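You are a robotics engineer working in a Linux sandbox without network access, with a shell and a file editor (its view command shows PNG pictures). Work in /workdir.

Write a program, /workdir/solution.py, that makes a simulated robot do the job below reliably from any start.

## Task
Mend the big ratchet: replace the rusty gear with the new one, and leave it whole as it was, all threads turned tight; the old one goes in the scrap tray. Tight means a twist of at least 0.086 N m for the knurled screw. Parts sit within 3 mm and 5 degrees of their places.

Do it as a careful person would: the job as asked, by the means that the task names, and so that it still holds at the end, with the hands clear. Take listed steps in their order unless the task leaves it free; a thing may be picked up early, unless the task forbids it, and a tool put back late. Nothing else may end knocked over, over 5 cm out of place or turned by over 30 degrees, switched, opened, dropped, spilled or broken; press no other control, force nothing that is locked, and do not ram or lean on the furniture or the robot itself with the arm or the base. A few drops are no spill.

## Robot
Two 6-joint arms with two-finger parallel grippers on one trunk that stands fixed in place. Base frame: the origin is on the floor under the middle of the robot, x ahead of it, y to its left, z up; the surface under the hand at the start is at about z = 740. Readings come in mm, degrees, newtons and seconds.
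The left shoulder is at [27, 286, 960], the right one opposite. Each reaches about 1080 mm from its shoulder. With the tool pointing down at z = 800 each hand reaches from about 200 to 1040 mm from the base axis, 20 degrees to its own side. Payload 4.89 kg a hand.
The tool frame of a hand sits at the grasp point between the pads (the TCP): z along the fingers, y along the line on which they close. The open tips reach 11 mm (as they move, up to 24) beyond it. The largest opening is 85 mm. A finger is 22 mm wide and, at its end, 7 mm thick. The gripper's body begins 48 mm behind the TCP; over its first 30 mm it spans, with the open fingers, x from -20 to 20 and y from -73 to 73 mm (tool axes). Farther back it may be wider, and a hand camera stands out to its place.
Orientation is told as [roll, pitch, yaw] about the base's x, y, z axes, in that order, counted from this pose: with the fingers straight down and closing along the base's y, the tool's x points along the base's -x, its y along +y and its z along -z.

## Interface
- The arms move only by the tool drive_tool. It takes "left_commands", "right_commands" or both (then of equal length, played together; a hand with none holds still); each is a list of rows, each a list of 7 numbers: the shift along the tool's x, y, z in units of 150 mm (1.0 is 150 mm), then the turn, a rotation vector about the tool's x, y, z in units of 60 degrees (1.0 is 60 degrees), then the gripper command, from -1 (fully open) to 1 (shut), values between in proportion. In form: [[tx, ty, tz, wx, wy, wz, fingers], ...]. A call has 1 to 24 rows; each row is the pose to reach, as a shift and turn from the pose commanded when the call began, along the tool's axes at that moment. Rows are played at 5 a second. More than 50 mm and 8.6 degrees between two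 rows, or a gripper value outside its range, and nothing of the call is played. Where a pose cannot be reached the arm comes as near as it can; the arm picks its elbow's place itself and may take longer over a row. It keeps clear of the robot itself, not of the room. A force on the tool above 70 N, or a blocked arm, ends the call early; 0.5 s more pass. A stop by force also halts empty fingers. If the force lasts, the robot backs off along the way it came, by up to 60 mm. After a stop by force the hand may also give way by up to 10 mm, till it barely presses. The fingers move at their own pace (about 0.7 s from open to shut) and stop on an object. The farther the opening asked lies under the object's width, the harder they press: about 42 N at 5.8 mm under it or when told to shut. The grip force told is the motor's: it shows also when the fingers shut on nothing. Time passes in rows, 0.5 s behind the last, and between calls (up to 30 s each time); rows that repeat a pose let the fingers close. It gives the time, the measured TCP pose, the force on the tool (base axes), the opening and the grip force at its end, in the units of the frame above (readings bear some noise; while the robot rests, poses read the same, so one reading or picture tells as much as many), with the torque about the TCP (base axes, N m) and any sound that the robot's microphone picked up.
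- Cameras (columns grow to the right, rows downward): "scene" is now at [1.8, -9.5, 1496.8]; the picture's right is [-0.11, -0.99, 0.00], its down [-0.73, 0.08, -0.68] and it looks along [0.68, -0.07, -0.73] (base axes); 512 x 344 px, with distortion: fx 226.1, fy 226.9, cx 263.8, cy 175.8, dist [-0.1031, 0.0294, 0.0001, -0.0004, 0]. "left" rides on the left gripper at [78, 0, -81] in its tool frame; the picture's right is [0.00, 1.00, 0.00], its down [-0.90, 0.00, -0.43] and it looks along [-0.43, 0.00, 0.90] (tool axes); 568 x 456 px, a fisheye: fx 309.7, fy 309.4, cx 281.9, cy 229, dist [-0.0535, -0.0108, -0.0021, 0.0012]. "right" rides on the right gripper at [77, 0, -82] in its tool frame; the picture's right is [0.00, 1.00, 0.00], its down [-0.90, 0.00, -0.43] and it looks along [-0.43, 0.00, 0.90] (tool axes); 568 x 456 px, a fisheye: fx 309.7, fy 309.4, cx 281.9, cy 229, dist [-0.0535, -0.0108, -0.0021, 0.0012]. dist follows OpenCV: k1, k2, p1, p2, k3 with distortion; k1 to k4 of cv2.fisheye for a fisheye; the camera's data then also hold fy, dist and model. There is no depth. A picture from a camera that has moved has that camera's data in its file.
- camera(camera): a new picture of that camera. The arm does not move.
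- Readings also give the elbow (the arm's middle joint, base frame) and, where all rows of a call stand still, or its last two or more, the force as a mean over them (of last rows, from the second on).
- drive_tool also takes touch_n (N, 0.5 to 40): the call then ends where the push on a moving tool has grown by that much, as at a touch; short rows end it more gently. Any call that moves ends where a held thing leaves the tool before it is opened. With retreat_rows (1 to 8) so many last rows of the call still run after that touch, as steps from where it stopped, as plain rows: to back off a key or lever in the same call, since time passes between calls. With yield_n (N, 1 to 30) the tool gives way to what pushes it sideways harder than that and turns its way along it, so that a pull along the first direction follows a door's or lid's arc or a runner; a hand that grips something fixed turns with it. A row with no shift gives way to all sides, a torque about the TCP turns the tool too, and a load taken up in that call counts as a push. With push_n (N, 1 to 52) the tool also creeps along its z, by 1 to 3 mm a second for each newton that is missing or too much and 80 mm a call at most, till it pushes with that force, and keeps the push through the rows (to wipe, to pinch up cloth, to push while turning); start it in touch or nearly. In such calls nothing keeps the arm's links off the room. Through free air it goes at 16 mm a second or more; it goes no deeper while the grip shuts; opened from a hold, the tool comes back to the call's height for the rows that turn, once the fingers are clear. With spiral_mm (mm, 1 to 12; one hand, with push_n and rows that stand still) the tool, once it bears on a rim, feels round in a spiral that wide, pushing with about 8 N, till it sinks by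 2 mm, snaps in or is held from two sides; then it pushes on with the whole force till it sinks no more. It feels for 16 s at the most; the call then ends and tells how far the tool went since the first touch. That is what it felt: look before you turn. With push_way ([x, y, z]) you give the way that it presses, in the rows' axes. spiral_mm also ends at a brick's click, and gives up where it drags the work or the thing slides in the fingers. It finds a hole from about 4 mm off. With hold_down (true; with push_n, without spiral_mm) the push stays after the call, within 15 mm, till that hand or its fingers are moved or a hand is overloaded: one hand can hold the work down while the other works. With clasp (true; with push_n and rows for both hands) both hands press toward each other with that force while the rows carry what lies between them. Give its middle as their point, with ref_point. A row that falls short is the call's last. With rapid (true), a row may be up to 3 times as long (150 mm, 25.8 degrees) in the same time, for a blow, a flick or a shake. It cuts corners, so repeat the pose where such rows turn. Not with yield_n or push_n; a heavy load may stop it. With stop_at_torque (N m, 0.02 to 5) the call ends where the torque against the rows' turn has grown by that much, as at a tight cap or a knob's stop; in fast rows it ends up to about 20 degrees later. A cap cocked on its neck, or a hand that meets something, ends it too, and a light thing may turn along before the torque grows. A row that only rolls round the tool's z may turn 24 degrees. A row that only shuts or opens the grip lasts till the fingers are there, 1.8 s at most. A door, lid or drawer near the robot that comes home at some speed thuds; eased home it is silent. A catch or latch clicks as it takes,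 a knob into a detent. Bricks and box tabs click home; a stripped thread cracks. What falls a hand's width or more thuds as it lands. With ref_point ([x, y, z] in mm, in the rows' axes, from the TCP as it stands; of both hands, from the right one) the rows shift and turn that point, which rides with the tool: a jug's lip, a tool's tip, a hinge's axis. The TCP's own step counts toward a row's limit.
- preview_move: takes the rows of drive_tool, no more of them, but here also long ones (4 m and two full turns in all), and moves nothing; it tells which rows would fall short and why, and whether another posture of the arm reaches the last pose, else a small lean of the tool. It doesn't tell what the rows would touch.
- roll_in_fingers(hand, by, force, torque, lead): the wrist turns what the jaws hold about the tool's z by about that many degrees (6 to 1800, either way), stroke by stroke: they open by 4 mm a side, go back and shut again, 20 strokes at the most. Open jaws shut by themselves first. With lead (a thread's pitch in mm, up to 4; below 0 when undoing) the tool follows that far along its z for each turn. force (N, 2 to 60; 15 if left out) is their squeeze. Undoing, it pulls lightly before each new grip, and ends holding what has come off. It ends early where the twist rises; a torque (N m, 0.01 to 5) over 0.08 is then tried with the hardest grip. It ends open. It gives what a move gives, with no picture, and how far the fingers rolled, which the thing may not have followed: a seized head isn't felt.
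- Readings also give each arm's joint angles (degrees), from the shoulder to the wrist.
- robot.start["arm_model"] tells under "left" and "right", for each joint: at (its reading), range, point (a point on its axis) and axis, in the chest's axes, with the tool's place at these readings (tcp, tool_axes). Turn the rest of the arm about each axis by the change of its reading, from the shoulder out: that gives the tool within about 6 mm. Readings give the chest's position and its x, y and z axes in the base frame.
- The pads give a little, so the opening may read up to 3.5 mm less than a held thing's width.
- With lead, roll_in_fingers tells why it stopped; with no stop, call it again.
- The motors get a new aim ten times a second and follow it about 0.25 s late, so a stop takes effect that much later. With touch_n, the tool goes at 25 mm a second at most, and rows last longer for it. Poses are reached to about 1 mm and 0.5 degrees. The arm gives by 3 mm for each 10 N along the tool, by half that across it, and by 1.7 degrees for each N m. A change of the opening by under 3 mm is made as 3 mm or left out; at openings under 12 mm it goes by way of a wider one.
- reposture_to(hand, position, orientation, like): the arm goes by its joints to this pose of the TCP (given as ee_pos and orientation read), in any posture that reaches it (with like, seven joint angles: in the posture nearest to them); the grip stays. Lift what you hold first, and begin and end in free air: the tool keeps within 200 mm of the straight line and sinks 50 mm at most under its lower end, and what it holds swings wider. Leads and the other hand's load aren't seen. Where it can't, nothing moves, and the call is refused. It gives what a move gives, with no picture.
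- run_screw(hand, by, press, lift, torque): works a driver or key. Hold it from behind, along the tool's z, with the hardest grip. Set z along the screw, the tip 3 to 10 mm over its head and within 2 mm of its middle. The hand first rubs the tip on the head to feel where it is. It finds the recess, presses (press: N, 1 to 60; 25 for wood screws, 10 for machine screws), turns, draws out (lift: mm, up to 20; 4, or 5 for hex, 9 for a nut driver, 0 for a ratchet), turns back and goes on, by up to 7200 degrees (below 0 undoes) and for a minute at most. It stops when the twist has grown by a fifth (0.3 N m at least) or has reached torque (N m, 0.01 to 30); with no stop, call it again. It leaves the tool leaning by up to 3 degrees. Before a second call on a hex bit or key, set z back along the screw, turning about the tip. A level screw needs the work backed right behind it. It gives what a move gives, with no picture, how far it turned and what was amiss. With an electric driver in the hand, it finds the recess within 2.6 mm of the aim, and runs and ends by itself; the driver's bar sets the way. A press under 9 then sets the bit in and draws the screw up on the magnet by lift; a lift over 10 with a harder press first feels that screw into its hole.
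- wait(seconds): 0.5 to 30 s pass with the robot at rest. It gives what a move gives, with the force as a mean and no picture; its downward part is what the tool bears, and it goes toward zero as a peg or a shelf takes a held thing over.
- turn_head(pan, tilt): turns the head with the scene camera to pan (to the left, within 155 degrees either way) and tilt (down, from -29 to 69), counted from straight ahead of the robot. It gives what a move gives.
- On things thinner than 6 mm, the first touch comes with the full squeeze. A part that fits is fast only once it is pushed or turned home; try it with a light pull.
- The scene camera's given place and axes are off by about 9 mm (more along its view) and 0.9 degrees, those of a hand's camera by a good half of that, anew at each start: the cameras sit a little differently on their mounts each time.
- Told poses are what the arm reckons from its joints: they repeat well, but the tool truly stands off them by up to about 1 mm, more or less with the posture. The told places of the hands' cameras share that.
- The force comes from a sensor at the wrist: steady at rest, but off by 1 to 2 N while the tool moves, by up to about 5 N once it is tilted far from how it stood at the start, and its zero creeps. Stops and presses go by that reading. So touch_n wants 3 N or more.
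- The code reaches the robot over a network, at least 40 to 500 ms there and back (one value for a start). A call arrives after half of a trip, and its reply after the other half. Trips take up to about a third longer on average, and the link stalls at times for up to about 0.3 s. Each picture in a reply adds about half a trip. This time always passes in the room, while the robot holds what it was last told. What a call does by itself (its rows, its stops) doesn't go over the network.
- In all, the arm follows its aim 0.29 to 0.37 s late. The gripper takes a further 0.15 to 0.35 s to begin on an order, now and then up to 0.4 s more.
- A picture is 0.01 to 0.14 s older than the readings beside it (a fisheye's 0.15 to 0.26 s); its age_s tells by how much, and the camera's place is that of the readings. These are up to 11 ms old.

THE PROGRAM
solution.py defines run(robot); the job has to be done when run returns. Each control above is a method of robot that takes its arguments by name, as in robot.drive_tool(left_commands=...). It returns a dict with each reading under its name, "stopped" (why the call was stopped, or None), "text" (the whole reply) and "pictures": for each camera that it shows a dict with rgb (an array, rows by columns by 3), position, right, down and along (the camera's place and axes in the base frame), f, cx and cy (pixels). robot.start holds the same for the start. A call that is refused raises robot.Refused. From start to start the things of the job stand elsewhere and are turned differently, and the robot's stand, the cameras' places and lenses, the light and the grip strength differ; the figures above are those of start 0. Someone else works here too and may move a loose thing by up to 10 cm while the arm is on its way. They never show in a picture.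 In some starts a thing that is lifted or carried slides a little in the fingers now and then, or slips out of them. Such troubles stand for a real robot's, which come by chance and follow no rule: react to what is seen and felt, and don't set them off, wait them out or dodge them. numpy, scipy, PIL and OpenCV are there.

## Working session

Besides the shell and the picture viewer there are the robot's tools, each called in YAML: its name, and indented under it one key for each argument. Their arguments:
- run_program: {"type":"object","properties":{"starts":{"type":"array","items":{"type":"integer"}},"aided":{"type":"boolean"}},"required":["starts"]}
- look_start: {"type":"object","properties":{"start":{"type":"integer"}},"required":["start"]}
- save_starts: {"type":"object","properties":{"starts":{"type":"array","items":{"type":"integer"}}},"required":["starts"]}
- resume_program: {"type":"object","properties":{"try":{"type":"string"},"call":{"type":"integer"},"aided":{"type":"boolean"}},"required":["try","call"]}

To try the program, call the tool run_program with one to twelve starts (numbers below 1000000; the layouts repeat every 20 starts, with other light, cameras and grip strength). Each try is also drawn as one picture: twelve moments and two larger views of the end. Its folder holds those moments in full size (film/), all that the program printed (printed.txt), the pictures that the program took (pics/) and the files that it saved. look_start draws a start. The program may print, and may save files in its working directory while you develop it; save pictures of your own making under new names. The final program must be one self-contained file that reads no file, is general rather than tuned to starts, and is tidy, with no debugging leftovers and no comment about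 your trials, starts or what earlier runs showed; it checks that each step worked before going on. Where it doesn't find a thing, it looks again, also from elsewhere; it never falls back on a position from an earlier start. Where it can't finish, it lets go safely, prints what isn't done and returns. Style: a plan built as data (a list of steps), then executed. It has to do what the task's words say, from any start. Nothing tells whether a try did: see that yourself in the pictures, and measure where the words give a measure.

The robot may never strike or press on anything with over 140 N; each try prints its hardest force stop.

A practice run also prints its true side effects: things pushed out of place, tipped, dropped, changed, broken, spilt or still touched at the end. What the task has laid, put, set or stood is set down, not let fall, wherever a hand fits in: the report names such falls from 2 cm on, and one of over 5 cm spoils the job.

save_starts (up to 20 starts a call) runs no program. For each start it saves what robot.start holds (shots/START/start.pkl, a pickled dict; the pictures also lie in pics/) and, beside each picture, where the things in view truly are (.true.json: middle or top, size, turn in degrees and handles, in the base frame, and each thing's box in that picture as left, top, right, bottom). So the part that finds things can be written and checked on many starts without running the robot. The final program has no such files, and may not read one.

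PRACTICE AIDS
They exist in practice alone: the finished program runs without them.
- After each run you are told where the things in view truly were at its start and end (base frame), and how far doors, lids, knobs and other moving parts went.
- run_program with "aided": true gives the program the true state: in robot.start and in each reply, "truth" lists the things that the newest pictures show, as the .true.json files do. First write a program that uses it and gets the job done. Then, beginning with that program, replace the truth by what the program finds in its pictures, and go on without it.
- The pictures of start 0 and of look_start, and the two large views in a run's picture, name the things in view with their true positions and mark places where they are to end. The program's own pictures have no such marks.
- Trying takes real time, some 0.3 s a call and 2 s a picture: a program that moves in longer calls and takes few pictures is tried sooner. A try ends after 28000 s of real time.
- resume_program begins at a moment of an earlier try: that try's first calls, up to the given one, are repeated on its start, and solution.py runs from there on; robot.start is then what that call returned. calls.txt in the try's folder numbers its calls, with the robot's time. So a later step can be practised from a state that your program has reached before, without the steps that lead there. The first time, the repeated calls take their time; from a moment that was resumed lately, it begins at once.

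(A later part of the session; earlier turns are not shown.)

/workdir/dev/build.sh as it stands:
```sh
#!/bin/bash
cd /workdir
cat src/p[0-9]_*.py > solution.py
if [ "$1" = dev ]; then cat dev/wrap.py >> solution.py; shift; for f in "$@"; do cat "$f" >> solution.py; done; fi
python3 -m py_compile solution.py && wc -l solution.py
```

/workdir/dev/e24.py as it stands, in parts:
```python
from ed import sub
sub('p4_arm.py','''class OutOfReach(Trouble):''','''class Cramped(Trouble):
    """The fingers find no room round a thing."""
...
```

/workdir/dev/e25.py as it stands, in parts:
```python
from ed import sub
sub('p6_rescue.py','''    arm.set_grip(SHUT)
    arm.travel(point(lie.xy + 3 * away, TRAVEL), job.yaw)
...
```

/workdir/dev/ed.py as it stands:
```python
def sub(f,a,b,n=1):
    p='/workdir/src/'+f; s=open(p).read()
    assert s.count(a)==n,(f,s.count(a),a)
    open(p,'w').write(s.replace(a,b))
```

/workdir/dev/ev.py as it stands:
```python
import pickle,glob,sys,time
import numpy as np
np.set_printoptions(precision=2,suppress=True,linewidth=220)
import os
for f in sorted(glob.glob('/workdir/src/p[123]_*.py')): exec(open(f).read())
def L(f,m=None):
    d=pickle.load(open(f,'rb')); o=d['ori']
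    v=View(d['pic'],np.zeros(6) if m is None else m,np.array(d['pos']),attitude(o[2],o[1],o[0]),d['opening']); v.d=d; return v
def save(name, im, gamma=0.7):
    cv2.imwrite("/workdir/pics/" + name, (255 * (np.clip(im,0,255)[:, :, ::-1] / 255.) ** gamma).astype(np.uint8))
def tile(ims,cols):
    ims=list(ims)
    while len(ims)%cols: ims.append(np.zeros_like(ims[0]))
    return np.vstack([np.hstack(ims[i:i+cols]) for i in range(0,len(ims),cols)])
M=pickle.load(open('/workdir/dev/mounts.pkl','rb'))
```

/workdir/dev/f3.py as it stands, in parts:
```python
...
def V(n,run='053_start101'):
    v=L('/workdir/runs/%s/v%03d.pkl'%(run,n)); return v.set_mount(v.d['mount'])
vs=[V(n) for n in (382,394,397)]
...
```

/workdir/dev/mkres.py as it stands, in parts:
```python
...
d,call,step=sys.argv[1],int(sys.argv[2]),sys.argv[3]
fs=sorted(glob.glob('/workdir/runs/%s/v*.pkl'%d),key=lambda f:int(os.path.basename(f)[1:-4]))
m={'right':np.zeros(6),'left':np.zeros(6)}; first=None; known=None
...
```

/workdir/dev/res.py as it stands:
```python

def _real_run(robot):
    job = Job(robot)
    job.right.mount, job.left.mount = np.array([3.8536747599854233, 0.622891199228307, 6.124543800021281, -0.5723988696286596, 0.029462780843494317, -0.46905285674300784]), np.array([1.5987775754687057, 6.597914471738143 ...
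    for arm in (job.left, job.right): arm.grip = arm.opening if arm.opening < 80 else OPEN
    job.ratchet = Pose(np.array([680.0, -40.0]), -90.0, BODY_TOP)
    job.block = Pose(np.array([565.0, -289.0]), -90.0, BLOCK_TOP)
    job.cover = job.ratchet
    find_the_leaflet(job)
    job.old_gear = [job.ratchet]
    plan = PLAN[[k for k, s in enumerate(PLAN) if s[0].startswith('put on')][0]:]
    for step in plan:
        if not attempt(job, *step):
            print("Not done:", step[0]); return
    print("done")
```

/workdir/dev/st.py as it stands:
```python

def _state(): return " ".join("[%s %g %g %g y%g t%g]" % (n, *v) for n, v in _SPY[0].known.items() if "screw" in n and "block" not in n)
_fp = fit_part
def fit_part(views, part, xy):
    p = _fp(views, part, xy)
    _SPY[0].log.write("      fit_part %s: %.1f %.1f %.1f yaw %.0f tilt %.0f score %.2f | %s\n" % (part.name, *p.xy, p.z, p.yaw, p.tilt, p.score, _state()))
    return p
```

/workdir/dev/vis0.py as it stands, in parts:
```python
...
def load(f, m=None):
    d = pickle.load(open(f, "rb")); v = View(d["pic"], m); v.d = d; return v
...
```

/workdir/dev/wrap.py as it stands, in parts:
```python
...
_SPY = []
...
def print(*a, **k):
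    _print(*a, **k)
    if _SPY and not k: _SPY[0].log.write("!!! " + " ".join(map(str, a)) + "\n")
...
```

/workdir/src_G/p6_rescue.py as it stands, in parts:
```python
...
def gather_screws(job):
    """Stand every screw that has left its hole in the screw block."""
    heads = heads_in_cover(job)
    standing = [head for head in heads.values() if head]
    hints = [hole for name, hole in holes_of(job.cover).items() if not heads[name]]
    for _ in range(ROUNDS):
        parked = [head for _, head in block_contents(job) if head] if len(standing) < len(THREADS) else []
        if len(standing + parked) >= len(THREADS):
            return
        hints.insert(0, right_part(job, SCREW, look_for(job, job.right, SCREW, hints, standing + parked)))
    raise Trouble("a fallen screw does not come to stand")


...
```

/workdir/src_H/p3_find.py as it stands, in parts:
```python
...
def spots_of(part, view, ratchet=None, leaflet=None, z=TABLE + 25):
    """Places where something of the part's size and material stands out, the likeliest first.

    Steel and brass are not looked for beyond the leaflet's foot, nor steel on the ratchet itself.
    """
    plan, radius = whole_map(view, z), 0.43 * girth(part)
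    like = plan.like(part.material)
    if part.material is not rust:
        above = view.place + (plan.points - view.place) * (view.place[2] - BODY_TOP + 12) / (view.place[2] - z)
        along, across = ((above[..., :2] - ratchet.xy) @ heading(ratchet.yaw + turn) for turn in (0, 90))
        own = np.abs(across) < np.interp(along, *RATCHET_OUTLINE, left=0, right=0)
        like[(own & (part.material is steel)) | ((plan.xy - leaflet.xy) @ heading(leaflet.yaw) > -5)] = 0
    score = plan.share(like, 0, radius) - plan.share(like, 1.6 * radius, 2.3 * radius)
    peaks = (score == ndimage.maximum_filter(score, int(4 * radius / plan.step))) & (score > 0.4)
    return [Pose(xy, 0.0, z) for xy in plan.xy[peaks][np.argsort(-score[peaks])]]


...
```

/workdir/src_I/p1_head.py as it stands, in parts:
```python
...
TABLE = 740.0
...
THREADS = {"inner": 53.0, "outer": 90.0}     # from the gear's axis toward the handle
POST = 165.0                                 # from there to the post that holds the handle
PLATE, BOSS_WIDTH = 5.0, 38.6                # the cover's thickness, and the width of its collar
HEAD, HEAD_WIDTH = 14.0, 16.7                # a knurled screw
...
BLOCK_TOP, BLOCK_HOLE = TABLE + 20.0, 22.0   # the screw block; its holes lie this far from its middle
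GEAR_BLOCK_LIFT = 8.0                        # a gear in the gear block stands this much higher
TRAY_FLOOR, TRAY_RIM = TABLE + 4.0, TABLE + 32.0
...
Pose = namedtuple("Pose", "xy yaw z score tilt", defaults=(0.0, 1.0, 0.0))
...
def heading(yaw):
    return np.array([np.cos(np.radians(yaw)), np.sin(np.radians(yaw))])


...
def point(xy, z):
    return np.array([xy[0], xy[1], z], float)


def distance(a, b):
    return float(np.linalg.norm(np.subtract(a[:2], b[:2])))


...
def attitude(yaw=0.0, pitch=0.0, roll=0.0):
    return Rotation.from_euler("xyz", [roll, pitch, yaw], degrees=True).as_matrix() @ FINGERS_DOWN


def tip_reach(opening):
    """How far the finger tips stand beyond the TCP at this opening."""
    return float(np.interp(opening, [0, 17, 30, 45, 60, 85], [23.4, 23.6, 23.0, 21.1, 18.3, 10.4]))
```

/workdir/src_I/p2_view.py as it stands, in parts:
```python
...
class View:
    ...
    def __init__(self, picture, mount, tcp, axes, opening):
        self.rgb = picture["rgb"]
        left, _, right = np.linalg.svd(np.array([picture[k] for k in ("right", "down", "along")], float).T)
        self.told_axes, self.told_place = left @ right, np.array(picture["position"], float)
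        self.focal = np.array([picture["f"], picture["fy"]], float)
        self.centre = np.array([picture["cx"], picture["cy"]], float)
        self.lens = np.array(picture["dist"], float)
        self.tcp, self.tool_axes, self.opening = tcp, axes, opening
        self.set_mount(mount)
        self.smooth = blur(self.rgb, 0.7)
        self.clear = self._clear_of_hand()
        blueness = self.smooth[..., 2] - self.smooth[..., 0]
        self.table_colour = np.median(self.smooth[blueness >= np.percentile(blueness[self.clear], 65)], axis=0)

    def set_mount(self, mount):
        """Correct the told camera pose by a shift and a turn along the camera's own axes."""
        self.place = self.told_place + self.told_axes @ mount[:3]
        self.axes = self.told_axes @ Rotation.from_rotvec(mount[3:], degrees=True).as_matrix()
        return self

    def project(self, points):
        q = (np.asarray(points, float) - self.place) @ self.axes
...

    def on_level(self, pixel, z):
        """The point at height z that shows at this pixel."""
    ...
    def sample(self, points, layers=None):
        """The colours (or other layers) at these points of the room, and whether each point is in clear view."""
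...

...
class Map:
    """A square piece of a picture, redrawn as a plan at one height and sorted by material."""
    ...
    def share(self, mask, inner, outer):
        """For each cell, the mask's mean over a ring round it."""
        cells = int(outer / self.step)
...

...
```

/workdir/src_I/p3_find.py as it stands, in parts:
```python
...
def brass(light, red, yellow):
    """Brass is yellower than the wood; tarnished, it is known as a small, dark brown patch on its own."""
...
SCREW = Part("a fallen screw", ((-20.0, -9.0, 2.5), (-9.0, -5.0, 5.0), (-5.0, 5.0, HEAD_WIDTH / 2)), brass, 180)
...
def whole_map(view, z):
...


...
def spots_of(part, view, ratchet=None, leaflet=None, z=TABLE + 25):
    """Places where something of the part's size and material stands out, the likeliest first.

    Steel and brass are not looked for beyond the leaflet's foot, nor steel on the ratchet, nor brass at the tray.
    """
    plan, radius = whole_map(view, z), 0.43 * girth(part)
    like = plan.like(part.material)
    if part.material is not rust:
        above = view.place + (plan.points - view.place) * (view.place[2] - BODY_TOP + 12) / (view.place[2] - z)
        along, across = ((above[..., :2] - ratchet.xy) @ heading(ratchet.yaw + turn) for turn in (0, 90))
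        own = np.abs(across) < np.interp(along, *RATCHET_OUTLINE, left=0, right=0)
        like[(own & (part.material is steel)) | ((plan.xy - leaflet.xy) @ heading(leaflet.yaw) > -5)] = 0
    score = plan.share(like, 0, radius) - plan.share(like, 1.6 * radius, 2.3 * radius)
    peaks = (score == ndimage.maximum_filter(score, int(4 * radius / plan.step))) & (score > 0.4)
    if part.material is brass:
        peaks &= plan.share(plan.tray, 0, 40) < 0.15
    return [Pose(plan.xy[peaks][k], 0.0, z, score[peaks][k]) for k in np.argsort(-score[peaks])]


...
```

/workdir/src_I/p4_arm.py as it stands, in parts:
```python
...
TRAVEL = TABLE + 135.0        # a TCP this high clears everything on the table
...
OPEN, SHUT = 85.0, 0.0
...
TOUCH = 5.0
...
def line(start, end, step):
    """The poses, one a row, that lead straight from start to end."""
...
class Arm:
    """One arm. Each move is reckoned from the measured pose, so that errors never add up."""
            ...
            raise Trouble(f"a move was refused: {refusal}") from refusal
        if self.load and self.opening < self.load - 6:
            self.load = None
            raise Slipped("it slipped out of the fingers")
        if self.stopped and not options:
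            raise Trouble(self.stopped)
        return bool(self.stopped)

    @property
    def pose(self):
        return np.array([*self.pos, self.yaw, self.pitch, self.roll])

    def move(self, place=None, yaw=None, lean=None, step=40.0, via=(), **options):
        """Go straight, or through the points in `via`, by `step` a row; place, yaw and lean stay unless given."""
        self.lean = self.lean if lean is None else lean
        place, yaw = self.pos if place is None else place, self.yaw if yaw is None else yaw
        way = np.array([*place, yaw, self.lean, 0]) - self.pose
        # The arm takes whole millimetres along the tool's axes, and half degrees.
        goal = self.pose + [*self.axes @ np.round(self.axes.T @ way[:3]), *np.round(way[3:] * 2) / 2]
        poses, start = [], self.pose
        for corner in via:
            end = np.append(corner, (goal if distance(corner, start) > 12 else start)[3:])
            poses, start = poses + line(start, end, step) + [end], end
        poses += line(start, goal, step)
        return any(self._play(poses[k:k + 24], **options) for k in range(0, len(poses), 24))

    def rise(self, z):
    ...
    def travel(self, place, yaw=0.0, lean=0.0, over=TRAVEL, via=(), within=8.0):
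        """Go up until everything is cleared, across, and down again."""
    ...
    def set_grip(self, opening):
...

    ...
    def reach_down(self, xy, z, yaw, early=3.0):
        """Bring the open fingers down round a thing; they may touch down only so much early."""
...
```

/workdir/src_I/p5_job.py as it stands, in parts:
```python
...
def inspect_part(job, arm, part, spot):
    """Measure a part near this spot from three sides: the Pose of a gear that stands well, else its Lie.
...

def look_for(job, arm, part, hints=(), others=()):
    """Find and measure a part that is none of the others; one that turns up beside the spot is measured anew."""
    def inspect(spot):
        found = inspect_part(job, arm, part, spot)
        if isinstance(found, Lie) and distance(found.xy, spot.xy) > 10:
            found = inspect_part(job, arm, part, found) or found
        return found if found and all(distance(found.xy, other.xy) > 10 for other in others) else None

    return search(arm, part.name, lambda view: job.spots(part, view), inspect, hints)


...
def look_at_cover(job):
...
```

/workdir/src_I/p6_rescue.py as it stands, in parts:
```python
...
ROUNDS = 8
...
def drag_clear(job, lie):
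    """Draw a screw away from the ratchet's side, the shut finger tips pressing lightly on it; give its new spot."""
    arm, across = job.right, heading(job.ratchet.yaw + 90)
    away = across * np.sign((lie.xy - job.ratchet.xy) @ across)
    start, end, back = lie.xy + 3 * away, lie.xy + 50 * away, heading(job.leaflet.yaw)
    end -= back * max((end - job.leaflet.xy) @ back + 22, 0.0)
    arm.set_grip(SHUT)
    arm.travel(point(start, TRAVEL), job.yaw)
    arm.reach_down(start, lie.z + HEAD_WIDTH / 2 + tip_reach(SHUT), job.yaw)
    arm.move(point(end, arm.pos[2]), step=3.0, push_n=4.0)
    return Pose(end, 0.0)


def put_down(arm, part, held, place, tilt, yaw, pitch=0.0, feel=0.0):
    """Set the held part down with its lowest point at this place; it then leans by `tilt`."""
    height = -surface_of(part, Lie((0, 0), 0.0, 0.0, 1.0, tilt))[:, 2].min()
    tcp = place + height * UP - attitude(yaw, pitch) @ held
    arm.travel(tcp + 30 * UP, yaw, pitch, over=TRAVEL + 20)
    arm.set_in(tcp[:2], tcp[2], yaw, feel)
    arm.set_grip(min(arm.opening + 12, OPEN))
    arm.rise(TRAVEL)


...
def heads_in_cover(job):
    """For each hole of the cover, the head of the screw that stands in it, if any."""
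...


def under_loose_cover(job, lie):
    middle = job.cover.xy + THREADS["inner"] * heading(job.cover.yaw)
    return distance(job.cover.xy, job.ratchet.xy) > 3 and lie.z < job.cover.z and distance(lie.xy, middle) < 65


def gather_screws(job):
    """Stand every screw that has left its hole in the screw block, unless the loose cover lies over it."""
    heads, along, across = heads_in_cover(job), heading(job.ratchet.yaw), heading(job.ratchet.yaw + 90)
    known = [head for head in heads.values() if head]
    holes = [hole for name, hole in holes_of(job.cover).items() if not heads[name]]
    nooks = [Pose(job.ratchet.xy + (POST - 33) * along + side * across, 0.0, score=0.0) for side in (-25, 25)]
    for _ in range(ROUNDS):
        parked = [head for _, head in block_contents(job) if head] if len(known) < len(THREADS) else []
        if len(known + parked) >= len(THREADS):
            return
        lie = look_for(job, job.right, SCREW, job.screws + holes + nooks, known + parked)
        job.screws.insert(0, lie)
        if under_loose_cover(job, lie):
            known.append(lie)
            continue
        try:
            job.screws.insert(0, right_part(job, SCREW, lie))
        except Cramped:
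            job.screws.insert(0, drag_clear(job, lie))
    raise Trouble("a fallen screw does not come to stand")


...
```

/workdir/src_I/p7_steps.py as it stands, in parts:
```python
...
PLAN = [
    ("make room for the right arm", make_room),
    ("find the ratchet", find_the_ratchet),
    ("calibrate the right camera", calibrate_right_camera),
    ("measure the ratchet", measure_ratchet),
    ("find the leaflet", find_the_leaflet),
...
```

```bash
cd /workdir/dev; cat > w2.py <<'E'
from ev import *
# w2.py RUN x,y,z from to n : views that show a point, spread over the range
ims=[]
for spec in sys.argv[1:]:
    d,P,a,b,k=spec.split(':'); P=np.array(list(map(float,P.split(',')))); row=[]; seen=[]
    for f in sorted(glob.glob('/workdir/runs/%s/v*.pkl'%d),key=lambda f:int(os.path.basename(f)[1:-4])):
        n=int(os.path.basename(f)[1:-4])
        if not int(a)<=n<=int(b): continue
        p=pickle.load(open(f,'rb'))
        if distance(p['pos'],P)>70 or p['pos'][2]>900 or any(np.linalg.norm(np.subtract(p['pic']['position'],q))<25 for q in seen): continue
        seen.append(p['pic']['position']); v=L(f); v.set_mount(v.d['mount'])
        u=v.project(P); M_=np.array([[2.2,0,160-2.2*u[0]],[0,2.2,160-2.2*u[1]]])
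        im=cv2.warpAffine(v.rgb,M_,(320,320),flags=cv2.INTER_CUBIC); cv2.putText(im,"%s %d"%(d[-3:],n),(4,16),0,0.5,(255,255,0),1); cv2.drawMarker(im,(160,160),(255,0,255),0,6); row.append(im)
        if len(row)==int(k): break
    ims+=row+[np.zeros((320,320,3),np.uint8)]*(int(k)-len(row))
save('m.png',tile(ims,5),0.55)
E
python3 w2.py 055_start106:639,-29,749:380:700:5 055_start114:665,-20,749:380:700:5 055_start117:774,-222,748:280:700:5
```

```text
(no output)
```

View /workdir/pics/m.png

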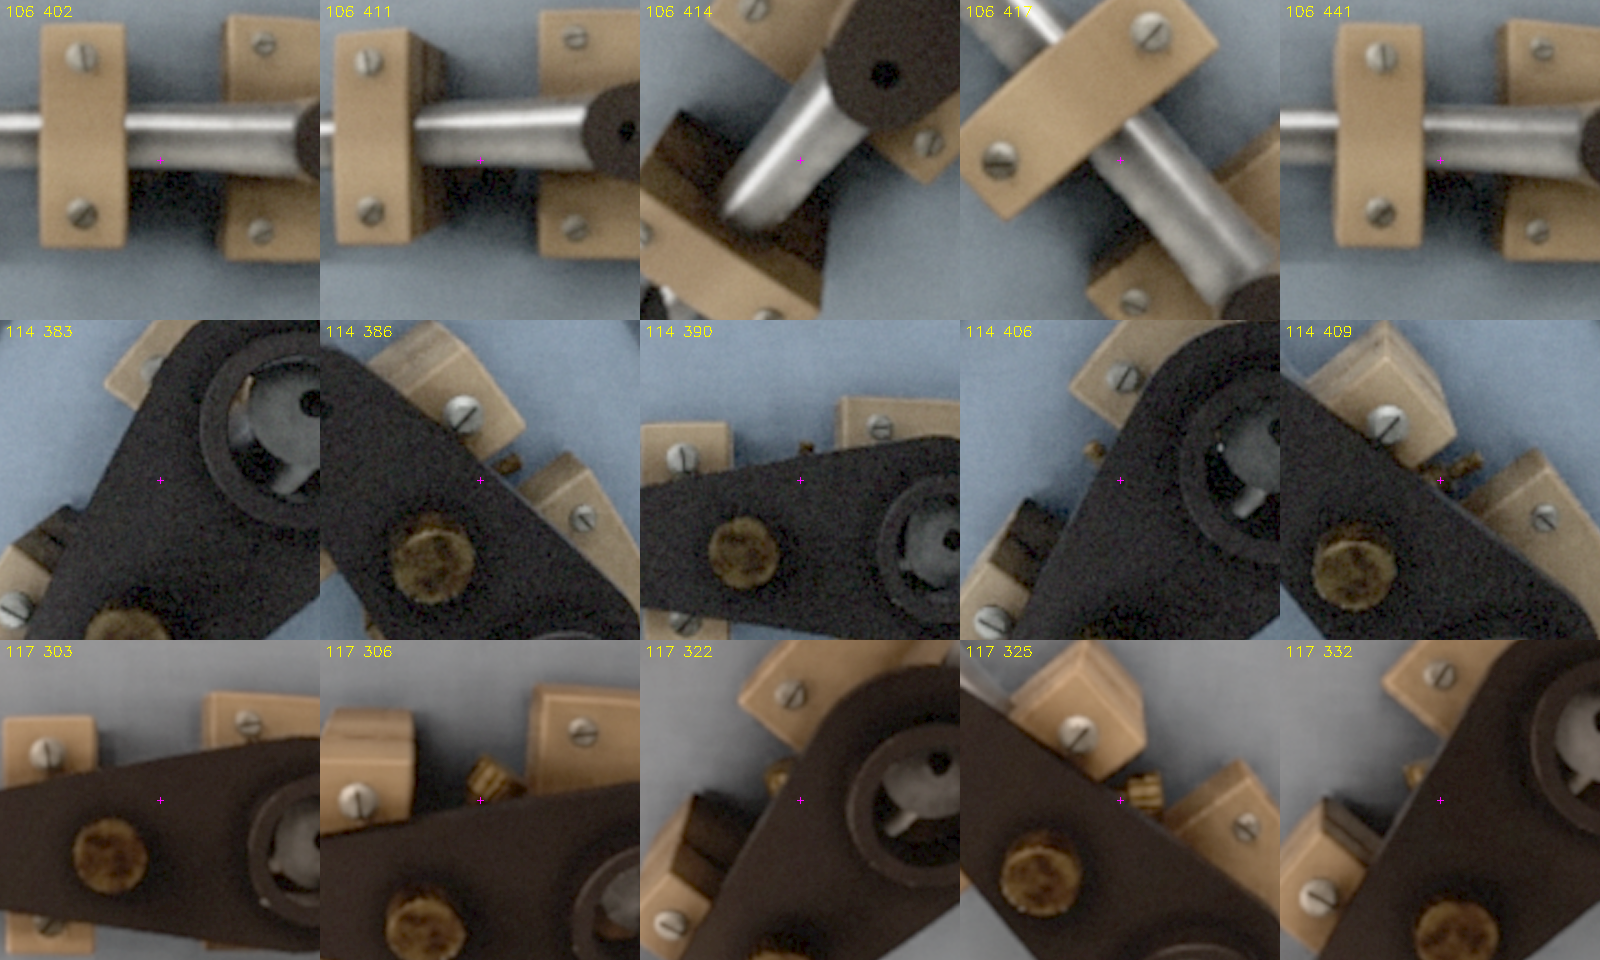

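```bash
cd /workdir/dev; cat > f4.py <<'E'
from ev import *
def V(n,run):
    v=L('/workdir/runs/%s/v%03d.pkl'%(run,n)); return v.set_mount(v.d['mount'])
# plan views of the gap at the heights of the post's top, the shaft and the base plate
G=np.array([630,110.]); ims=[]
for n,z in ((402,790),(411,790),(402,771),(411,771),(402,752),(411,752)):
    v=V(n,'055_start106'); m=Map(v,G+(0,-135),z,45,0.25); c,_=v.sample(m.points); im=c.astype(np.uint8).copy()
    for a in range(100,181,10):
        x=int((45-(a-135))/0.25); cv2.line(im,(x,0),(x,12),(255,255,0),1); cv2.putText(im,str(a),(x-14,26),0,0.35,(255,255,0),1)
    for a in range(-40,41,10):
        y=int((45+a)/0.25); cv2.line(im,(0,y),(12,y),(255,255,0),1); cv2.putText(im,str(a),(14,y+4),0,0.35,(255,255,0),1)
    cv2.putText(im,"%d z%d"%(n,z),(250,350),0,0.5,(0,255,0),1); ims.append(im)
save('m.png',tile([ims[k] for k in (0,2,4,1,3,5)],3),0.6)
# wood round the brass spots
rat=Pose(np.array([780,-90.]),-90,790); lf=Pose(np.array([960,-100.]),0); out=[]
for f in sorted(glob.glob('/workdir/runs/055_start117/v*.pkl'),key=lambda f:int(os.path.basename(f)[1:-4]))[60:130]:
    v=L(f); v.set_mount(v.d['mount']); k=v.d['known']
    if 'look_for' not in v.d['where']: continue
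    plan=whole_map(v,TABLE+25); sh=plan.share(plan.warm,16,26); gb=v.on_level(v.project(point(k['gear block'],750)),765)
    for s in spots_of(SCREW,v,rat,lf):
        w=float(sh.reshape(-1)[np.linalg.norm(plan.xy-s.xy,axis=-1).argmin()])
        out.append((distance(s.xy,gb)<12,round(w,2)))
print('hole',sorted(w for h,w in out if h)); print('other',sorted(w for h,w in out if not h)[-12:])
E
python3 f4.py
```

```text
hole [0.76, 0.99, 0.99, 0.99, 1.0, 1.0, 1.0, 1.0, 1.0, 1.0, 1.0, 1.0, 1.0, 1.0, 1.0, 1.0, 1.0, 1.0, 1.0, 1.0, 1.0, 1.0, 1.0, 1.0, 1.0, 1.0, 1.0, 1.0]
other [0.61, 0.62, 0.66, 0.67, 0.67, 0.67, 0.68, 0.68, 0.69, 0.72, 0.73, 0.74]
```

View /workdir/pics/m.png

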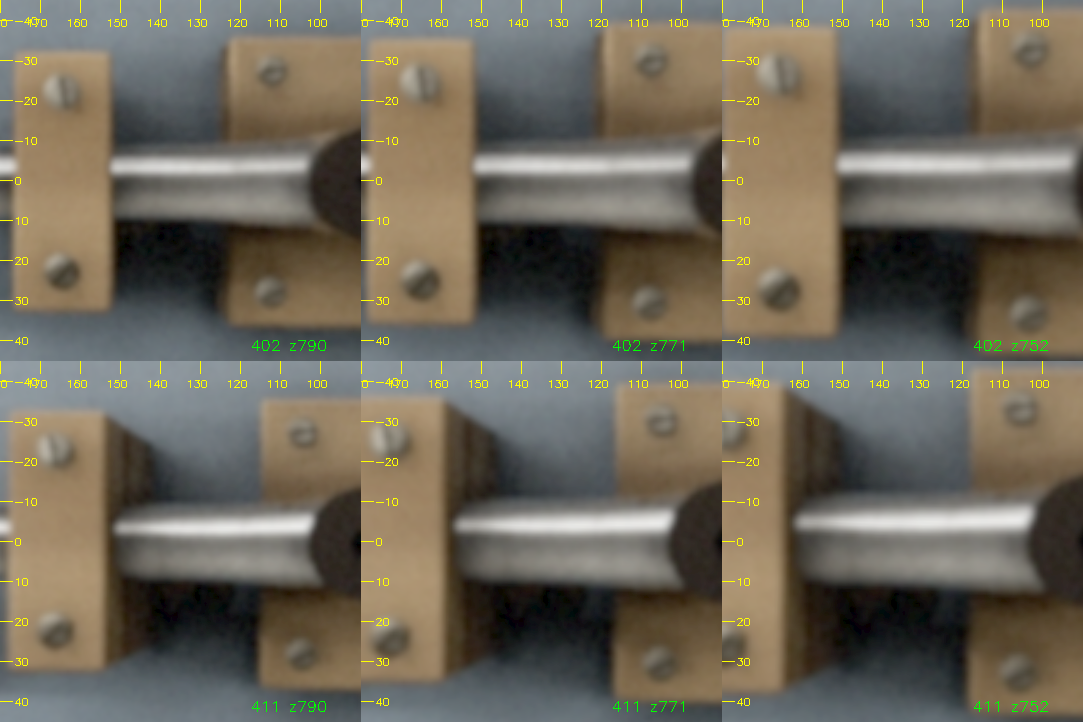

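```bash
cd /workdir/dev; python3 - <<'E'
from ed import sub
sub('p1_head.py','''POST = 165.0                                 # from there to the post that holds the handle
''','''POST, NOOK = 165.0, 132.0                    # from there to the handle's post, and to the gap before it
''')
sub('p3_find.py','''    Steel and brass are not looked for beyond the leaflet's foot, nor steel on the ratchet, nor brass at the tray.
''','''    Steel and brass are not looked for beyond the leaflet's foot, nor steel on the ratchet itself.
    The tray's dark corners and the gear block's hole are not taken for brass.
''')
sub('p3_find.py','''        peaks &= plan.share(plan.tray, 0, 40) < 0.15
''','''        peaks &= (plan.share(plan.tray, 0, 40) < 0.15) & (plan.share(plan.warm, 16, 26) < 0.85)
''')
sub('p4_arm.py','''    def move(self, place=None, yaw=None, lean=None, step=40.0, via=(), **options):''','''    def move(self, place=None, yaw=None, lean=None, step=40.0, via=(), roll=0.0, **options):''')
sub('p4_arm.py','''[*place, yaw, self.lean, 0]''','''[*place, yaw, self.lean, roll]''')
sub('p5_job.py','''    @property
    def yaw(self):
''','''    @property
    def cover_is_on(self):
        return distance(self.cover.xy, self.ratchet.xy) <= 3

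    @property
    def nook(self):
        return self.ratchet.xy + NOOK * heading(self.ratchet.yaw)

    @property
    def yaw(self):
''')
sub('p6_rescue.py','''def put_down(arm''','''def sweep_nook(job):
    """Clear the gap under the handle, where a screw can lie unseen; give the spot to which one is then brought.

    The open hand leans over sideways, so that its lower finger passes under the handle.
    """
    arm, away, yaw, roll = job.right, heading(job.yaw), job.yaw - 90, 52.0
    start = point(job.nook - 38 * away, TABLE + 8) - attitude(yaw, 0.0, roll) @ (0, -OPEN / 2, tip_reach(OPEN))
    arm.set_grip(OPEN)
    arm.travel(point(start, TRAVEL), yaw)
    arm.move(roll=roll)
    if not arm.move(start, yaw, step=5.0, via=[point(start, TRAVEL - 1)], roll=roll, touch_n=TOUCH + 3):
        arm.move(start + point(52 * away, 0), yaw, step=5.0, roll=roll, touch_n=TOUCH + 3)
    arm.move(point(start, TRAVEL), yaw, step=15.0, via=[point(start, arm.pos[2] + 1)], roll=roll)
    return drag_clear(job, Pose(job.nook + 20 * away, 0.0, TABLE + HEAD_WIDTH / 2))


def put_down(arm''')
sub('p6_rescue.py','''    return distance(job.cover.xy, job.ratchet.xy) > 3 and lie.z''','''    return not job.cover_is_on and lie.z''')
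sub('p6_rescue.py','''    heads, along, across = heads_in_cover(job), heading(job.ratchet.yaw), heading(job.ratchet.yaw + 90)
''','''    heads = heads_in_cover(job)
''')
sub('p6_rescue.py','''    nooks = [Pose(job.ratchet.xy + (POST - 33) * along + side * across, 0.0, score=0.0) for side in (-25, 25)]
    for _ in range(ROUNDS):
''','''    nooks = [Pose(job.nook + side * heading(job.yaw), 0.0, score=0.0) for side in (-25, 25)]
    for done in range(ROUNDS):
''')
sub('p6_rescue.py','''        lie = look_for(job, job.right, SCREW,''','''        if job.cover_is_on and not done:
            with contextlib.suppress(Trouble):
                job.screws.insert(0, sweep_nook(job))
        lie = look_for(job, job.right, SCREW,''')
E
cat > quick.py <<'E'

# development: no search while the cover is loose; stop early
def ready_cover(job): look_at_cover(job)
PLAN[:] = [s for s in PLAN if not s[0].startswith(("tighten", "square", "look the"))]
_look0 = Arm.look
def _look(s):
    if _SPY[0].n > 330: raise RuntimeError("enough")
    return _look0(s)
Arm.look = _look
E
for s in 106 114 117; do python3 - <<E
import re
n=0
for l in open('/workdir/runs/055_start$s/log.txt'):
    m=re.match(r'(\d+) ',l)
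    if m: n=int(m.group(1)); last=l
    if 'DROP' in l: print($s,n,last[-200:].strip())
E
done
```

```text
106 155 ay_cover_aside>carry_cover>lift r 9 p[630.9, 111.1, 839.7] o[-0.1, -0.3, -0.1] F[-0.1, 0.2, 0.1] T0.0 op45.1/0.2  [cover 630 73 797 y-90 t0] [screw2 630 20 802 y8 t0] [rusty gear 630 110 794 y-90 t0]
106 291 r r 8 p[629.7, 110.6, 860.2] o[-0.1, -0.1, -0.1] F[0.4, -0.3, 0.6] T-0.03 op45.1/0.0  [new gear 630 110 794 y-91 t0] [cover 630 73 797 y-90 t0] [screw1 630 57 802 y2 t0] [screw2 639 -29 749 y-12 t90]
114 152 r r 6 p[679.6, 64.0, 859.9] o[0.0, 0.1, 0.2] F[0.5, -0.4, -0.3] T-0.01 op45.1/0.1  [cover 679 41 813 y-90 t19] [screw1 679 23 808 y7 t41] [screw2 665 -20 749 y80 t90] [rusty gear 680 110 794 y-90 t0]
114 822 822 1133.5 put_on_cover>carry_cover r 4 p[679.8, 13.2, 859.6] o[0.3, -0.1, 1.4] F[1.0, 0.2, -1.3] T-0.01 op45.1/0.1  [cover 666 -25 800 y-108 t3] [screw1 661 -39 800 y13 t3]
117 150 p[780.4, -160.5, 860.5] o[-0.2, -0.3, 0.0] F[0.7, 0.5, 0.0] T0.0 op45.1/0.3  [cover 780 -157 813 y-90 t19] [screw1 780 -175 809 y5 t41] [screw2 774 -222 748 y56 t90] [rusty gear 780 -90 794 y-90 t0]
117 2095 2095 3676.6 put_on_cover>carry_cover r 6 p[781.1, -138.3, 860.2] o[0.0, -0.2, 1.2] F[-0.4, -0.5, 1.6] T0.01 op45.1/0.1  [cover 782 -198 799 y-89 t2] [screw1 782 -215 799 y12 t2]
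```

```bash
cd /workdir/dev; sed -n '291,296p' ../runs/055_start106/calls.txt; python3 mkres.py 055_start106 295 "put on"; ./build.sh dev dev/st.py dev/quick.py dev/res.py
```

```text
291 431.3 s drive_tool
292 433.9 s wait
293 435.1 s drive_tool
294 436.0 s drive_tool
295 437.2 s drive_tool
296 438.7 s drive_tool
1477 solution.py
```

resume_program:
  try: "055_start106"
  call: 295
  aided: true

```text
start 106: the program ran to its end; ended at 907 s after 332 calls; force stops 0; side effects: none; picture: runs/056_start106/film.png
truly, at the start (base frame, mm): new gear middle [709.0, -50.0, 771.0], turned -128.0 degrees; ratchet cover middle [630.0, 73.0, 797.0], turned -90.0 degrees; knurled screw middle [630.0, 57.0, 796.0], turned -90.0 degrees; knurled screw middle [630.0, 20.0, 796.0], turned -90.0 degrees; rusty gear middle [630.0, 110.0, 794.0], turned -90.0 degrees; scrap top [642.0, 264.0, 744.0], turned -94.0 degrees; scrap tray middle [642.0, 264.0, 756.0], turned -94.0 degrees; screw block middle [515.0, -140.0, 750.0], turned -90.0 degrees; gear block middle [505.0, -20.0, 746.0], turned -90.0 degrees; leaflet middle [879.0, 30.0, 873.0], turned -92.0 degrees
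truly, at the end (base frame, mm): new gear middle [630.0, 110.0, 794.0], turned -91.0 degrees; ratchet cover middle [630.0, 72.0, 797.0], turned -90.0 degrees; knurled screw middle [630.0, 57.0, 801.0], turned 80.0 degrees; knurled screw middle [642.0, -27.0, 749.0], turned -10.0 degrees; rusty gear middle [643.0, 266.0, 775.0], turned -90.0 degrees; scrap top [642.0, 264.0, 744.0], turned -94.0 degrees; gear block middle [512.0, -20.0, 746.0], turned -91.0 degrees; screw block middle [515.0, -140.0, 750.0], turned -90.0 degrees; scrap tray middle [642.0, 264.0, 756.0], turned -94.0 degrees; leaflet middle [879.0, 30.0, 873.0], turned -92.0 degrees
Trying to start the outer screw: a fallen screw is nowhere to be seen
Traceback (most recent call last):
  File "solution.py", line 1438, in run
    try: _real_run(spy)
         ~~~~~~~~~^^^^^
  File "solution.py", line 1475, in _real_run
    if not attempt(job, *step):
           ~~~~~~~^^^^^^^^^^^^
  File "solution.py", line 1357, in attempt
    action(job, *details)
    ~~~~~~^^^^^^^^^^^^^^^
  File "solution.py", line 1138, in start_screw
    fetch_screw(job, xy, z)
    ~~~~~~~~~~~^^^^^^^^^^^^
  File "solution.py", line 1120, in fetch_screw
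    gather_screws(job)
    ~~~~~~~~~~~~~^^^^^
  File "solution.py", line 1000, in gather_screws
    lie = look_for(job, job.right, SCREW, job.screws + holes + nooks, known + parked)
  File "solution.py", line 815, in look_for
    return search(arm, part.name, lambda view: job.spots(part, view), inspect, hints)
  File "solution.py", line 749, in search
    for place in filter(None, places()):
                 ~~~~~~^^^^^^^^^^^^^^^^
  File "solution.py", line 746, in places
    yield from spots(arm.survey((x, y * arm.sign)))
                     ~~~~~~~~~~^^^^^^^^^^^^^^^^^^^
  File "solution.py", line 696, in survey
    return self.look_from(xy, SURVEY, lean=8.0)
           ~~~~~~~~~~~~~~^^^^^^^^^^^^^^^^^^^^^^
  File "solution.py", line 693, in look_from
    return self.look()
           ~~~~~~~~~^^
  File "solution.py", line 1460, in _look
    if _SPY[0].n > 330: raise RuntimeError("enough")
                        ^^^^^^^^^^^^^^^^^^^^^^^^^^^^
RuntimeError: enough
calls 332
```

```bash
cd /workdir/dev; python3 lg.py 056_start106 0 400 'sweep|drag' | sed 's/gather_screws>//' | cut -c1-230 | head -30
```

```text
55 sweep_nook r 12 p[609.4,-22.2,874.4] o-0,0,-90 F-0,1,0 op85.0/0.2
56 sweep_nook r 7 p[608.7,-22.7,874.8] o52,0,-90 F0,0,-2 op85.0/0.0
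57 sweep_nook r 20{touch_n: 8.0} p[610.7,-21.7,788.5] o52,0,-90 F1,-0,-2 op85.0/0.1
58 sweep_nook r 11{touch_n: 8.0} p[660.1,-21.6,787.6] o52,0,-90 F1,-1,-2 op85.0/0.1 TOUCH [screw2 652 -29 748 y-8 t90]
59 sweep_nook r 11 p[609.7,-21.9,874.4] o52,0,-90 F0,0,-2 op85.0/0.0  [screw2 648 -29 749 y-7 t90]
60 drag_clear>set_grip r 1 p[609.7,-21.9,874.5] o52,0,-90 F1,0,-2 op0.0/26.0
61 sweep_nook>drag_clear r 13 p[653.6,-21.6,874.9] o0,0,0 F0,1,0 op0.0/25.8
62 drag_clear>reach_down r 1 p[652.7,-21.8,870.5] o0,-0,0 F0,-0,0 op0.0/26.0
63 drag_clear>reach_down r 19{touch_n: 8.0} p[653.3,-21.6,780.5] o0,0,0 F-0,0,1 op0.0/25.4
64 drag_clear>reach_down r 1 p[653.4,-21.5,780.6] o0,-0,0 F-0,1,1 op0.0/26.0
65 sweep_nook>drag_clear r 16{push_n: 4.0} p[699.0,-22.6,763.7] o0,0,0 F-4,1,6 op0.0/25.7  [screw2 648 -29 748 y-7 t90]
286 sweep_nook r 12 p[610.4,-22.4,875.7] o0,0,-90 F1,1,1 op85.0/0.1
287 sweep_nook r 7 p[610.0,-22.9,876.0] o52,-0,-90 F0,0,-2 op85.0/0.1
288 sweep_nook r 20{touch_n: 8.0} p[610.0,-21.9,787.9] o52,0,-90 F0,-1,0 op85.0/0.1
289 sweep_nook r 11{touch_n: 8.0} p[662.5,-21.2,787.0] o52,0,-90 F1,1,-2 op85.0/0.1  [screw2 653 -29 748 y-10 t90] [gear block 512 -20 746 y-91 t0]
290 sweep_nook r 11 p[609.6,-23.0,875.1] o52,0,-90 F2,0,-2 op85.0/0.2  [screw2 642 -27 749 y-10 t90]
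291 drag_clear>set_grip r 1 p[609.7,-23.0,875.2] o52,0,-90 F2,1,-2 op0.0/25.8
292 sweep_nook>drag_clear r 13 p[652.7,-22.2,875.2] o0,0,0 F0,2,0 op0.0/25.5
293 drag_clear>reach_down r 1 p[652.5,-22.0,869.4] o-0,-0,-0 F0,2,0 op0.0/25.5
294 drag_clear>reach_down r 18{touch_n: 8.0} p[653.0,-23.0,780.7] o-0,0,-0 F1,1,1 op0.0/26.0
295 drag_clear>reach_down r 1 p[653.0,-21.6,779.5] o-0,0,-0 F0,1,1 op0.0/25.4
296 sweep_nook>drag_clear r 16{push_n: 4.0} p[700.0,-22.2,764.7] o-0,0,-0 F0,1,0 op0.0/26.1
```

```bash
cd /workdir/dev; python3 - <<'E'
from ed import sub
sub('p6_rescue.py','''job.yaw - 90, 52.0
    start = point(job.nook - 38 * away, TABLE + 8)''','''job.yaw - 90, 60.0
    start = point(job.nook - 33 * away, TABLE + 11.5)''')
sub('p6_rescue.py','''via=[point(start, arm.pos[2] + 1)], roll=roll)''','''via=[point(start, arm.pos[2])], roll=roll)''')
sub('p6_rescue.py','''lie.xy + 50 * away, heading''','''lie.xy + 25 * away, heading''')
sub('p6_rescue.py','''    arm.reach_down(start, lie.z + HEAD_WIDTH / 2 + tip_reach(SHUT), job.yaw)
''','''    arm.reach_down(start, lie.z + HEAD_WIDTH / 2 + tip_reach(SHUT) - 3, job.yaw, early=12.0)
''')
E
cat > res2.py <<'E'

def _go(job):
    job.screws.insert(0, sweep_nook(job))
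    print(inspect_part(job, job.right, SCREW, job.screws[0]))
PLAN[:] = [("put on", _go)]
E
./build.sh dev dev/st.py dev/res2.py dev/res.py
```

```text
1473 solution.py
```

resume_program:
  try: "055_start106"
  call: 295
  aided: true

```text
start 106: the program ran to its end; ended at 477 s after 24 calls; force stops 0; side effects: none; picture: runs/057_start106/film.png
truly, at the start (base frame, mm): new gear middle [709.0, -50.0, 771.0], turned -128.0 degrees; ratchet cover middle [630.0, 73.0, 797.0], turned -90.0 degrees; knurled screw middle [630.0, 57.0, 796.0], turned -90.0 degrees; knurled screw middle [630.0, 20.0, 796.0], turned -90.0 degrees; rusty gear middle [630.0, 110.0, 794.0], turned -90.0 degrees; scrap top [642.0, 264.0, 744.0], turned -94.0 degrees; scrap tray middle [642.0, 264.0, 756.0], turned -94.0 degrees; screw block middle [515.0, -140.0, 750.0], turned -90.0 degrees; gear block middle [505.0, -20.0, 746.0], turned -90.0 degrees; leaflet middle [879.0, 30.0, 873.0], turned -92.0 degrees
truly, at the end (base frame, mm): new gear middle [630.0, 110.0, 794.0], turned -91.0 degrees; ratchet cover middle [630.0, 73.0, 797.0], turned -90.0 degrees; knurled screw middle [630.0, 57.0, 802.0], turned 2.0 degrees; knurled screw middle [639.0, -29.0, 749.0], turned -12.0 degrees; rusty gear middle [643.0, 266.0, 775.0], turned -90.0 degrees; scrap top [642.0, 264.0, 744.0], turned -94.0 degrees; gear block middle [505.0, -20.0, 746.0], turned -90.0 degrees; leaflet middle [879.0, 30.0, 873.0], turned -92.0 degrees; screw block middle [515.0, -140.0, 750.0], turned -90.0 degrees; scrap tray middle [642.0, 264.0, 756.0], turned -94.0 degrees
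None
done
calls 24
```

```bash
cd /workdir/dev; python3 lg.py 057_start106 0 400 'sweep|drag|fit_part' | sed 's/gather_screws>//' | cut -c1-230 | head -30
```

```text
4 _go>sweep_nook r 3 p[609.7,-22.7,875.1] o0,-0,-90 F1,1,0 op85.0/0.1
5 _go>sweep_nook r 8 p[609.1,-22.5,875.1] o60,-0,-90 F0,-0,-2 op85.0/0.1
6 _go>sweep_nook r 19{touch_n: 8.0} p[609.6,-22.4,797.1] o60,0,-90 F1,-0,1 op85.0/0.0 TOUCH 
7 _go>sweep_nook r 8 p[609.9,-21.8,874.1] o60,0,-90 F1,-0,-3 op85.0/0.1
8 drag_clear>set_grip r 1 p[609.9,-21.8,874.1] o60,0,-90 F1,-0,-3 op0.0/25.0
9 sweep_nook>drag_clear r 14 p[653.2,-22.3,874.5] o0,0,0 F0,0,0 op0.0/24.7
10 drag_clear>reach_down r 1 p[653.1,-22.1,870.1] o-0,-0,-0 F1,1,1 op0.0/24.5
11 drag_clear>reach_down r 19{touch_n: 8.0} p[652.4,-21.5,776.8] o0,0,-0 F0,0,1 op0.0/24.6
12 drag_clear>reach_down r 1 p[653.2,-21.3,776.9] o0,-0,-0 F1,0,1 op0.0/24.7
13 sweep_nook>drag_clear r 8{push_n: 4.0} p[675.0,-22.4,773.2] o0,-0,-0 F1,0,1 op0.0/25.0
      fit_part a fallen screw: 663.2 -2.5 753.0 yaw 4 tilt 115 score 0.75 | [screw1 630 57 802 y2 t0] [screw2 639 -29 749 y-12 t90]
```

```bash
cd /workdir/dev; python3 - <<'E'
import re
p='/workdir/src/p6_rescue.py'; s=open(p).read()
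a=s.index("    arm, away, yaw, roll = job.right"); b=s.index("    return drag_clear(job, Pose(job.nook")
s=s[:a]+'''    arm, away, yaw, roll = job.right, heading(job.yaw), job.yaw - 90, 60.0
    finger = attitude(yaw, 0.0, roll) @ (0, -OPEN / 2, tip_reach(OPEN))
    start, end = (point(job.nook + far * away, TABLE + high) - finger for far, high in ((-40, 19.0), (19, 11.5)))
    arm.set_grip(OPEN)
    arm.travel(point(start, TRAVEL), yaw)
    arm.move(roll=roll)
    if not arm.move(start, yaw, step=5.0, roll=roll, touch_n=TOUCH + 3):
        arm.move(end, yaw, step=5.0, roll=roll, touch_n=TOUCH + 3)
        arm.move(start, yaw, step=15.0, roll=roll)
    arm.move(point(start, TRAVEL), yaw, roll=roll)
'''+s[b:]
open(p,'w').write(s)
E
./build.sh dev dev/st.py dev/res2.py dev/res.py
```

```text
1475 solution.py
```

resume_program:
  try: "055_start106"
  call: 295
  aided: true

```text
start 106: the program ran to its end; ended at 480 s after 26 calls; force stops 0; side effects: none; picture: runs/058_start106/film.png
truly, at the start (base frame, mm): new gear middle [709.0, -50.0, 771.0], turned -128.0 degrees; ratchet cover middle [630.0, 73.0, 797.0], turned -90.0 degrees; knurled screw middle [630.0, 57.0, 796.0], turned -90.0 degrees; knurled screw middle [630.0, 20.0, 796.0], turned -90.0 degrees; rusty gear middle [630.0, 110.0, 794.0], turned -90.0 degrees; scrap top [642.0, 264.0, 744.0], turned -94.0 degrees; scrap tray middle [642.0, 264.0, 756.0], turned -94.0 degrees; screw block middle [515.0, -140.0, 750.0], turned -90.0 degrees; gear block middle [505.0, -20.0, 746.0], turned -90.0 degrees; leaflet middle [879.0, 30.0, 873.0], turned -92.0 degrees
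truly, at the end (base frame, mm): new gear middle [630.0, 110.0, 794.0], turned -91.0 degrees; ratchet cover middle [630.0, 73.0, 797.0], turned -90.0 degrees; knurled screw middle [630.0, 57.0, 802.0], turned 2.0 degrees; knurled screw middle [671.0, -32.0, 749.0], turned 166.0 degrees; rusty gear middle [643.0, 266.0, 775.0], turned -90.0 degrees; scrap top [642.0, 264.0, 744.0], turned -94.0 degrees; gear block middle [505.0, -20.0, 746.0], turned -90.0 degrees; screw block middle [515.0, -140.0, 750.0], turned -90.0 degrees; leaflet middle [879.0, 30.0, 873.0], turned -92.0 degrees; scrap tray middle [642.0, 264.0, 756.0], turned -94.0 degrees
Lie(xy=array([668.4, -38.9]), yaw=-106.45701683607771, z=np.float64(749.0839617791685), score=np.float64(1.2095101581036447), tilt=np.float64(83.35212593629642))
done
calls 26
```

```bash
cd /workdir/dev; python3 lg.py 058_start106 0 400 'sweep|drag|fit_part' | sed 's/gather_screws>//' | cut -c1-230 | head -30
```

```text
4 _go>sweep_nook r 3 p[602.6,-22.8,874.9] o0,-0,-90 F0,1,0 op85.0/0.0
5 _go>sweep_nook r 8 p[602.6,-22.4,875.5] o60,-0,-90 F1,-0,-2 op85.0/0.1
6 _go>sweep_nook r 15{touch_n: 8.0} p[602.4,-21.7,800.2] o60,0,-90 F2,-0,-1 op85.0/0.0
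7 _go>sweep_nook r 12{touch_n: 8.0} p[660.9,-22.0,793.7] o60,0,-90 F0,0,-3 op85.0/0.0  [screw2 657 -30 748 y-9 t90]
8 _go>sweep_nook r 4 p[603.1,-21.7,801.1] o60,0,-90 F2,-0,-2 op85.0/0.1
9 _go>sweep_nook r 2 p[602.0,-22.1,875.1] o60,0,-90 F1,1,-2 op85.0/0.0
10 drag_clear>set_grip r 1 p[601.9,-22.0,875.1] o60,0,-90 F1,0,-2 op0.0/24.5
11 sweep_nook>drag_clear r 14 p[652.3,-21.6,875.4] o0,0,0 F-1,0,0 op0.0/24.8
12 drag_clear>reach_down r 1 p[653.3,-21.3,870.1] o0,0,-0 F0,0,1 op0.0/24.7
13 drag_clear>reach_down r 19{touch_n: 8.0} p[653.6,-22.2,776.9] o0,0,-0 F0,0,1 op0.0/25.0
14 drag_clear>reach_down r 1 p[652.4,-22.5,776.8] o0,0,-0 F0,1,1 op0.0/24.7
15 sweep_nook>drag_clear r 8{push_n: 4.0} p[675.0,-21.6,773.8] o0,0,-0 F-1,1,2 op0.0/25.0  [screw2 665 -30 748 y-23 t84]
      fit_part a fallen screw: 668.4 -38.9 749.1 yaw -106 tilt 83 score 1.21 | [screw1 630 57 802 y2 t0] [screw2 671 -32 749 y166 t90]
```

```bash
cd /workdir/dev; sed -n '153,158p' ../runs/055_start114/calls.txt | tr '\n' ';'; sed -n '151,156p' ../runs/055_start117/calls.txt | tr '\n' ';'; python3 mkres.py 055_start117 154 "put on"; sed -i 's/> 330/> 260/' quick.py; ./build.sh dev dev/st.py dev/quick.py dev/res.py
```

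```text
153 269.8 s wait;154 271.1 s drive_tool;155 272.1 s drive_tool;156 273.6 s drive_tool;157 274.8 s drive_tool;158 275.9 s wait;151 259.1 s wait;152 260.6 s drive_tool;153 261.5 s drive_tool;154 262.8 s drive_tool;155 264.0 s drive_tool;156 265.1 s wait;1479 solution.py
```

resume_program:
  try: "055_start117"
  call: 154
  aided: true

```text
start 117: the program ran to its end; ended at 680 s after 248 calls; force stops 0; side effects: none; picture: runs/059_start117/film.png
truly, at the start (base frame, mm): new gear middle [662.0, -10.0, 771.0], turned 135.0 degrees; ratchet cover middle [780.0, -127.0, 797.0], turned -90.0 degrees; knurled screw middle [780.0, -143.0, 796.0], turned -90.0 degrees; knurled screw middle [780.0, -180.0, 796.0], turned -90.0 degrees; rusty gear middle [780.0, -90.0, 794.0], turned -90.0 degrees; scrap top [895.0, 107.0, 744.0], turned -74.0 degrees; screw block middle [665.0, -340.0, 750.0], turned -90.0 degrees; gear block middle [655.0, -220.0, 746.0], turned -90.0 degrees; leaflet middle [1006.0, -252.0, 873.0], turned -95.0 degrees; scrap tray middle [895.0, 107.0, 756.0], turned -74.0 degrees
truly, at the end (base frame, mm): new gear middle [662.0, -10.0, 771.0], turned 135.0 degrees; ratchet cover middle [780.0, -126.0, 797.0], turned -91.0 degrees; knurled screw middle [780.0, -143.0, 801.0], turned 75.0 degrees; knurled screw middle [780.0, -180.0, 801.0], turned 178.0 degrees; rusty gear middle [780.0, -89.0, 795.0], turned -90.0 degrees; scrap top [895.0, 107.0, 744.0], turned -74.0 degrees; gear block middle [655.0, -220.0, 746.0], turned -90.0 degrees; screw block middle [665.0, -340.0, 750.0], turned -90.0 degrees; leaflet middle [1006.0, -252.0, 873.0], turned -95.0 degrees; scrap tray middle [895.0, 107.0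, 756.0], turned -74.0 degrees
done
calls 248
```

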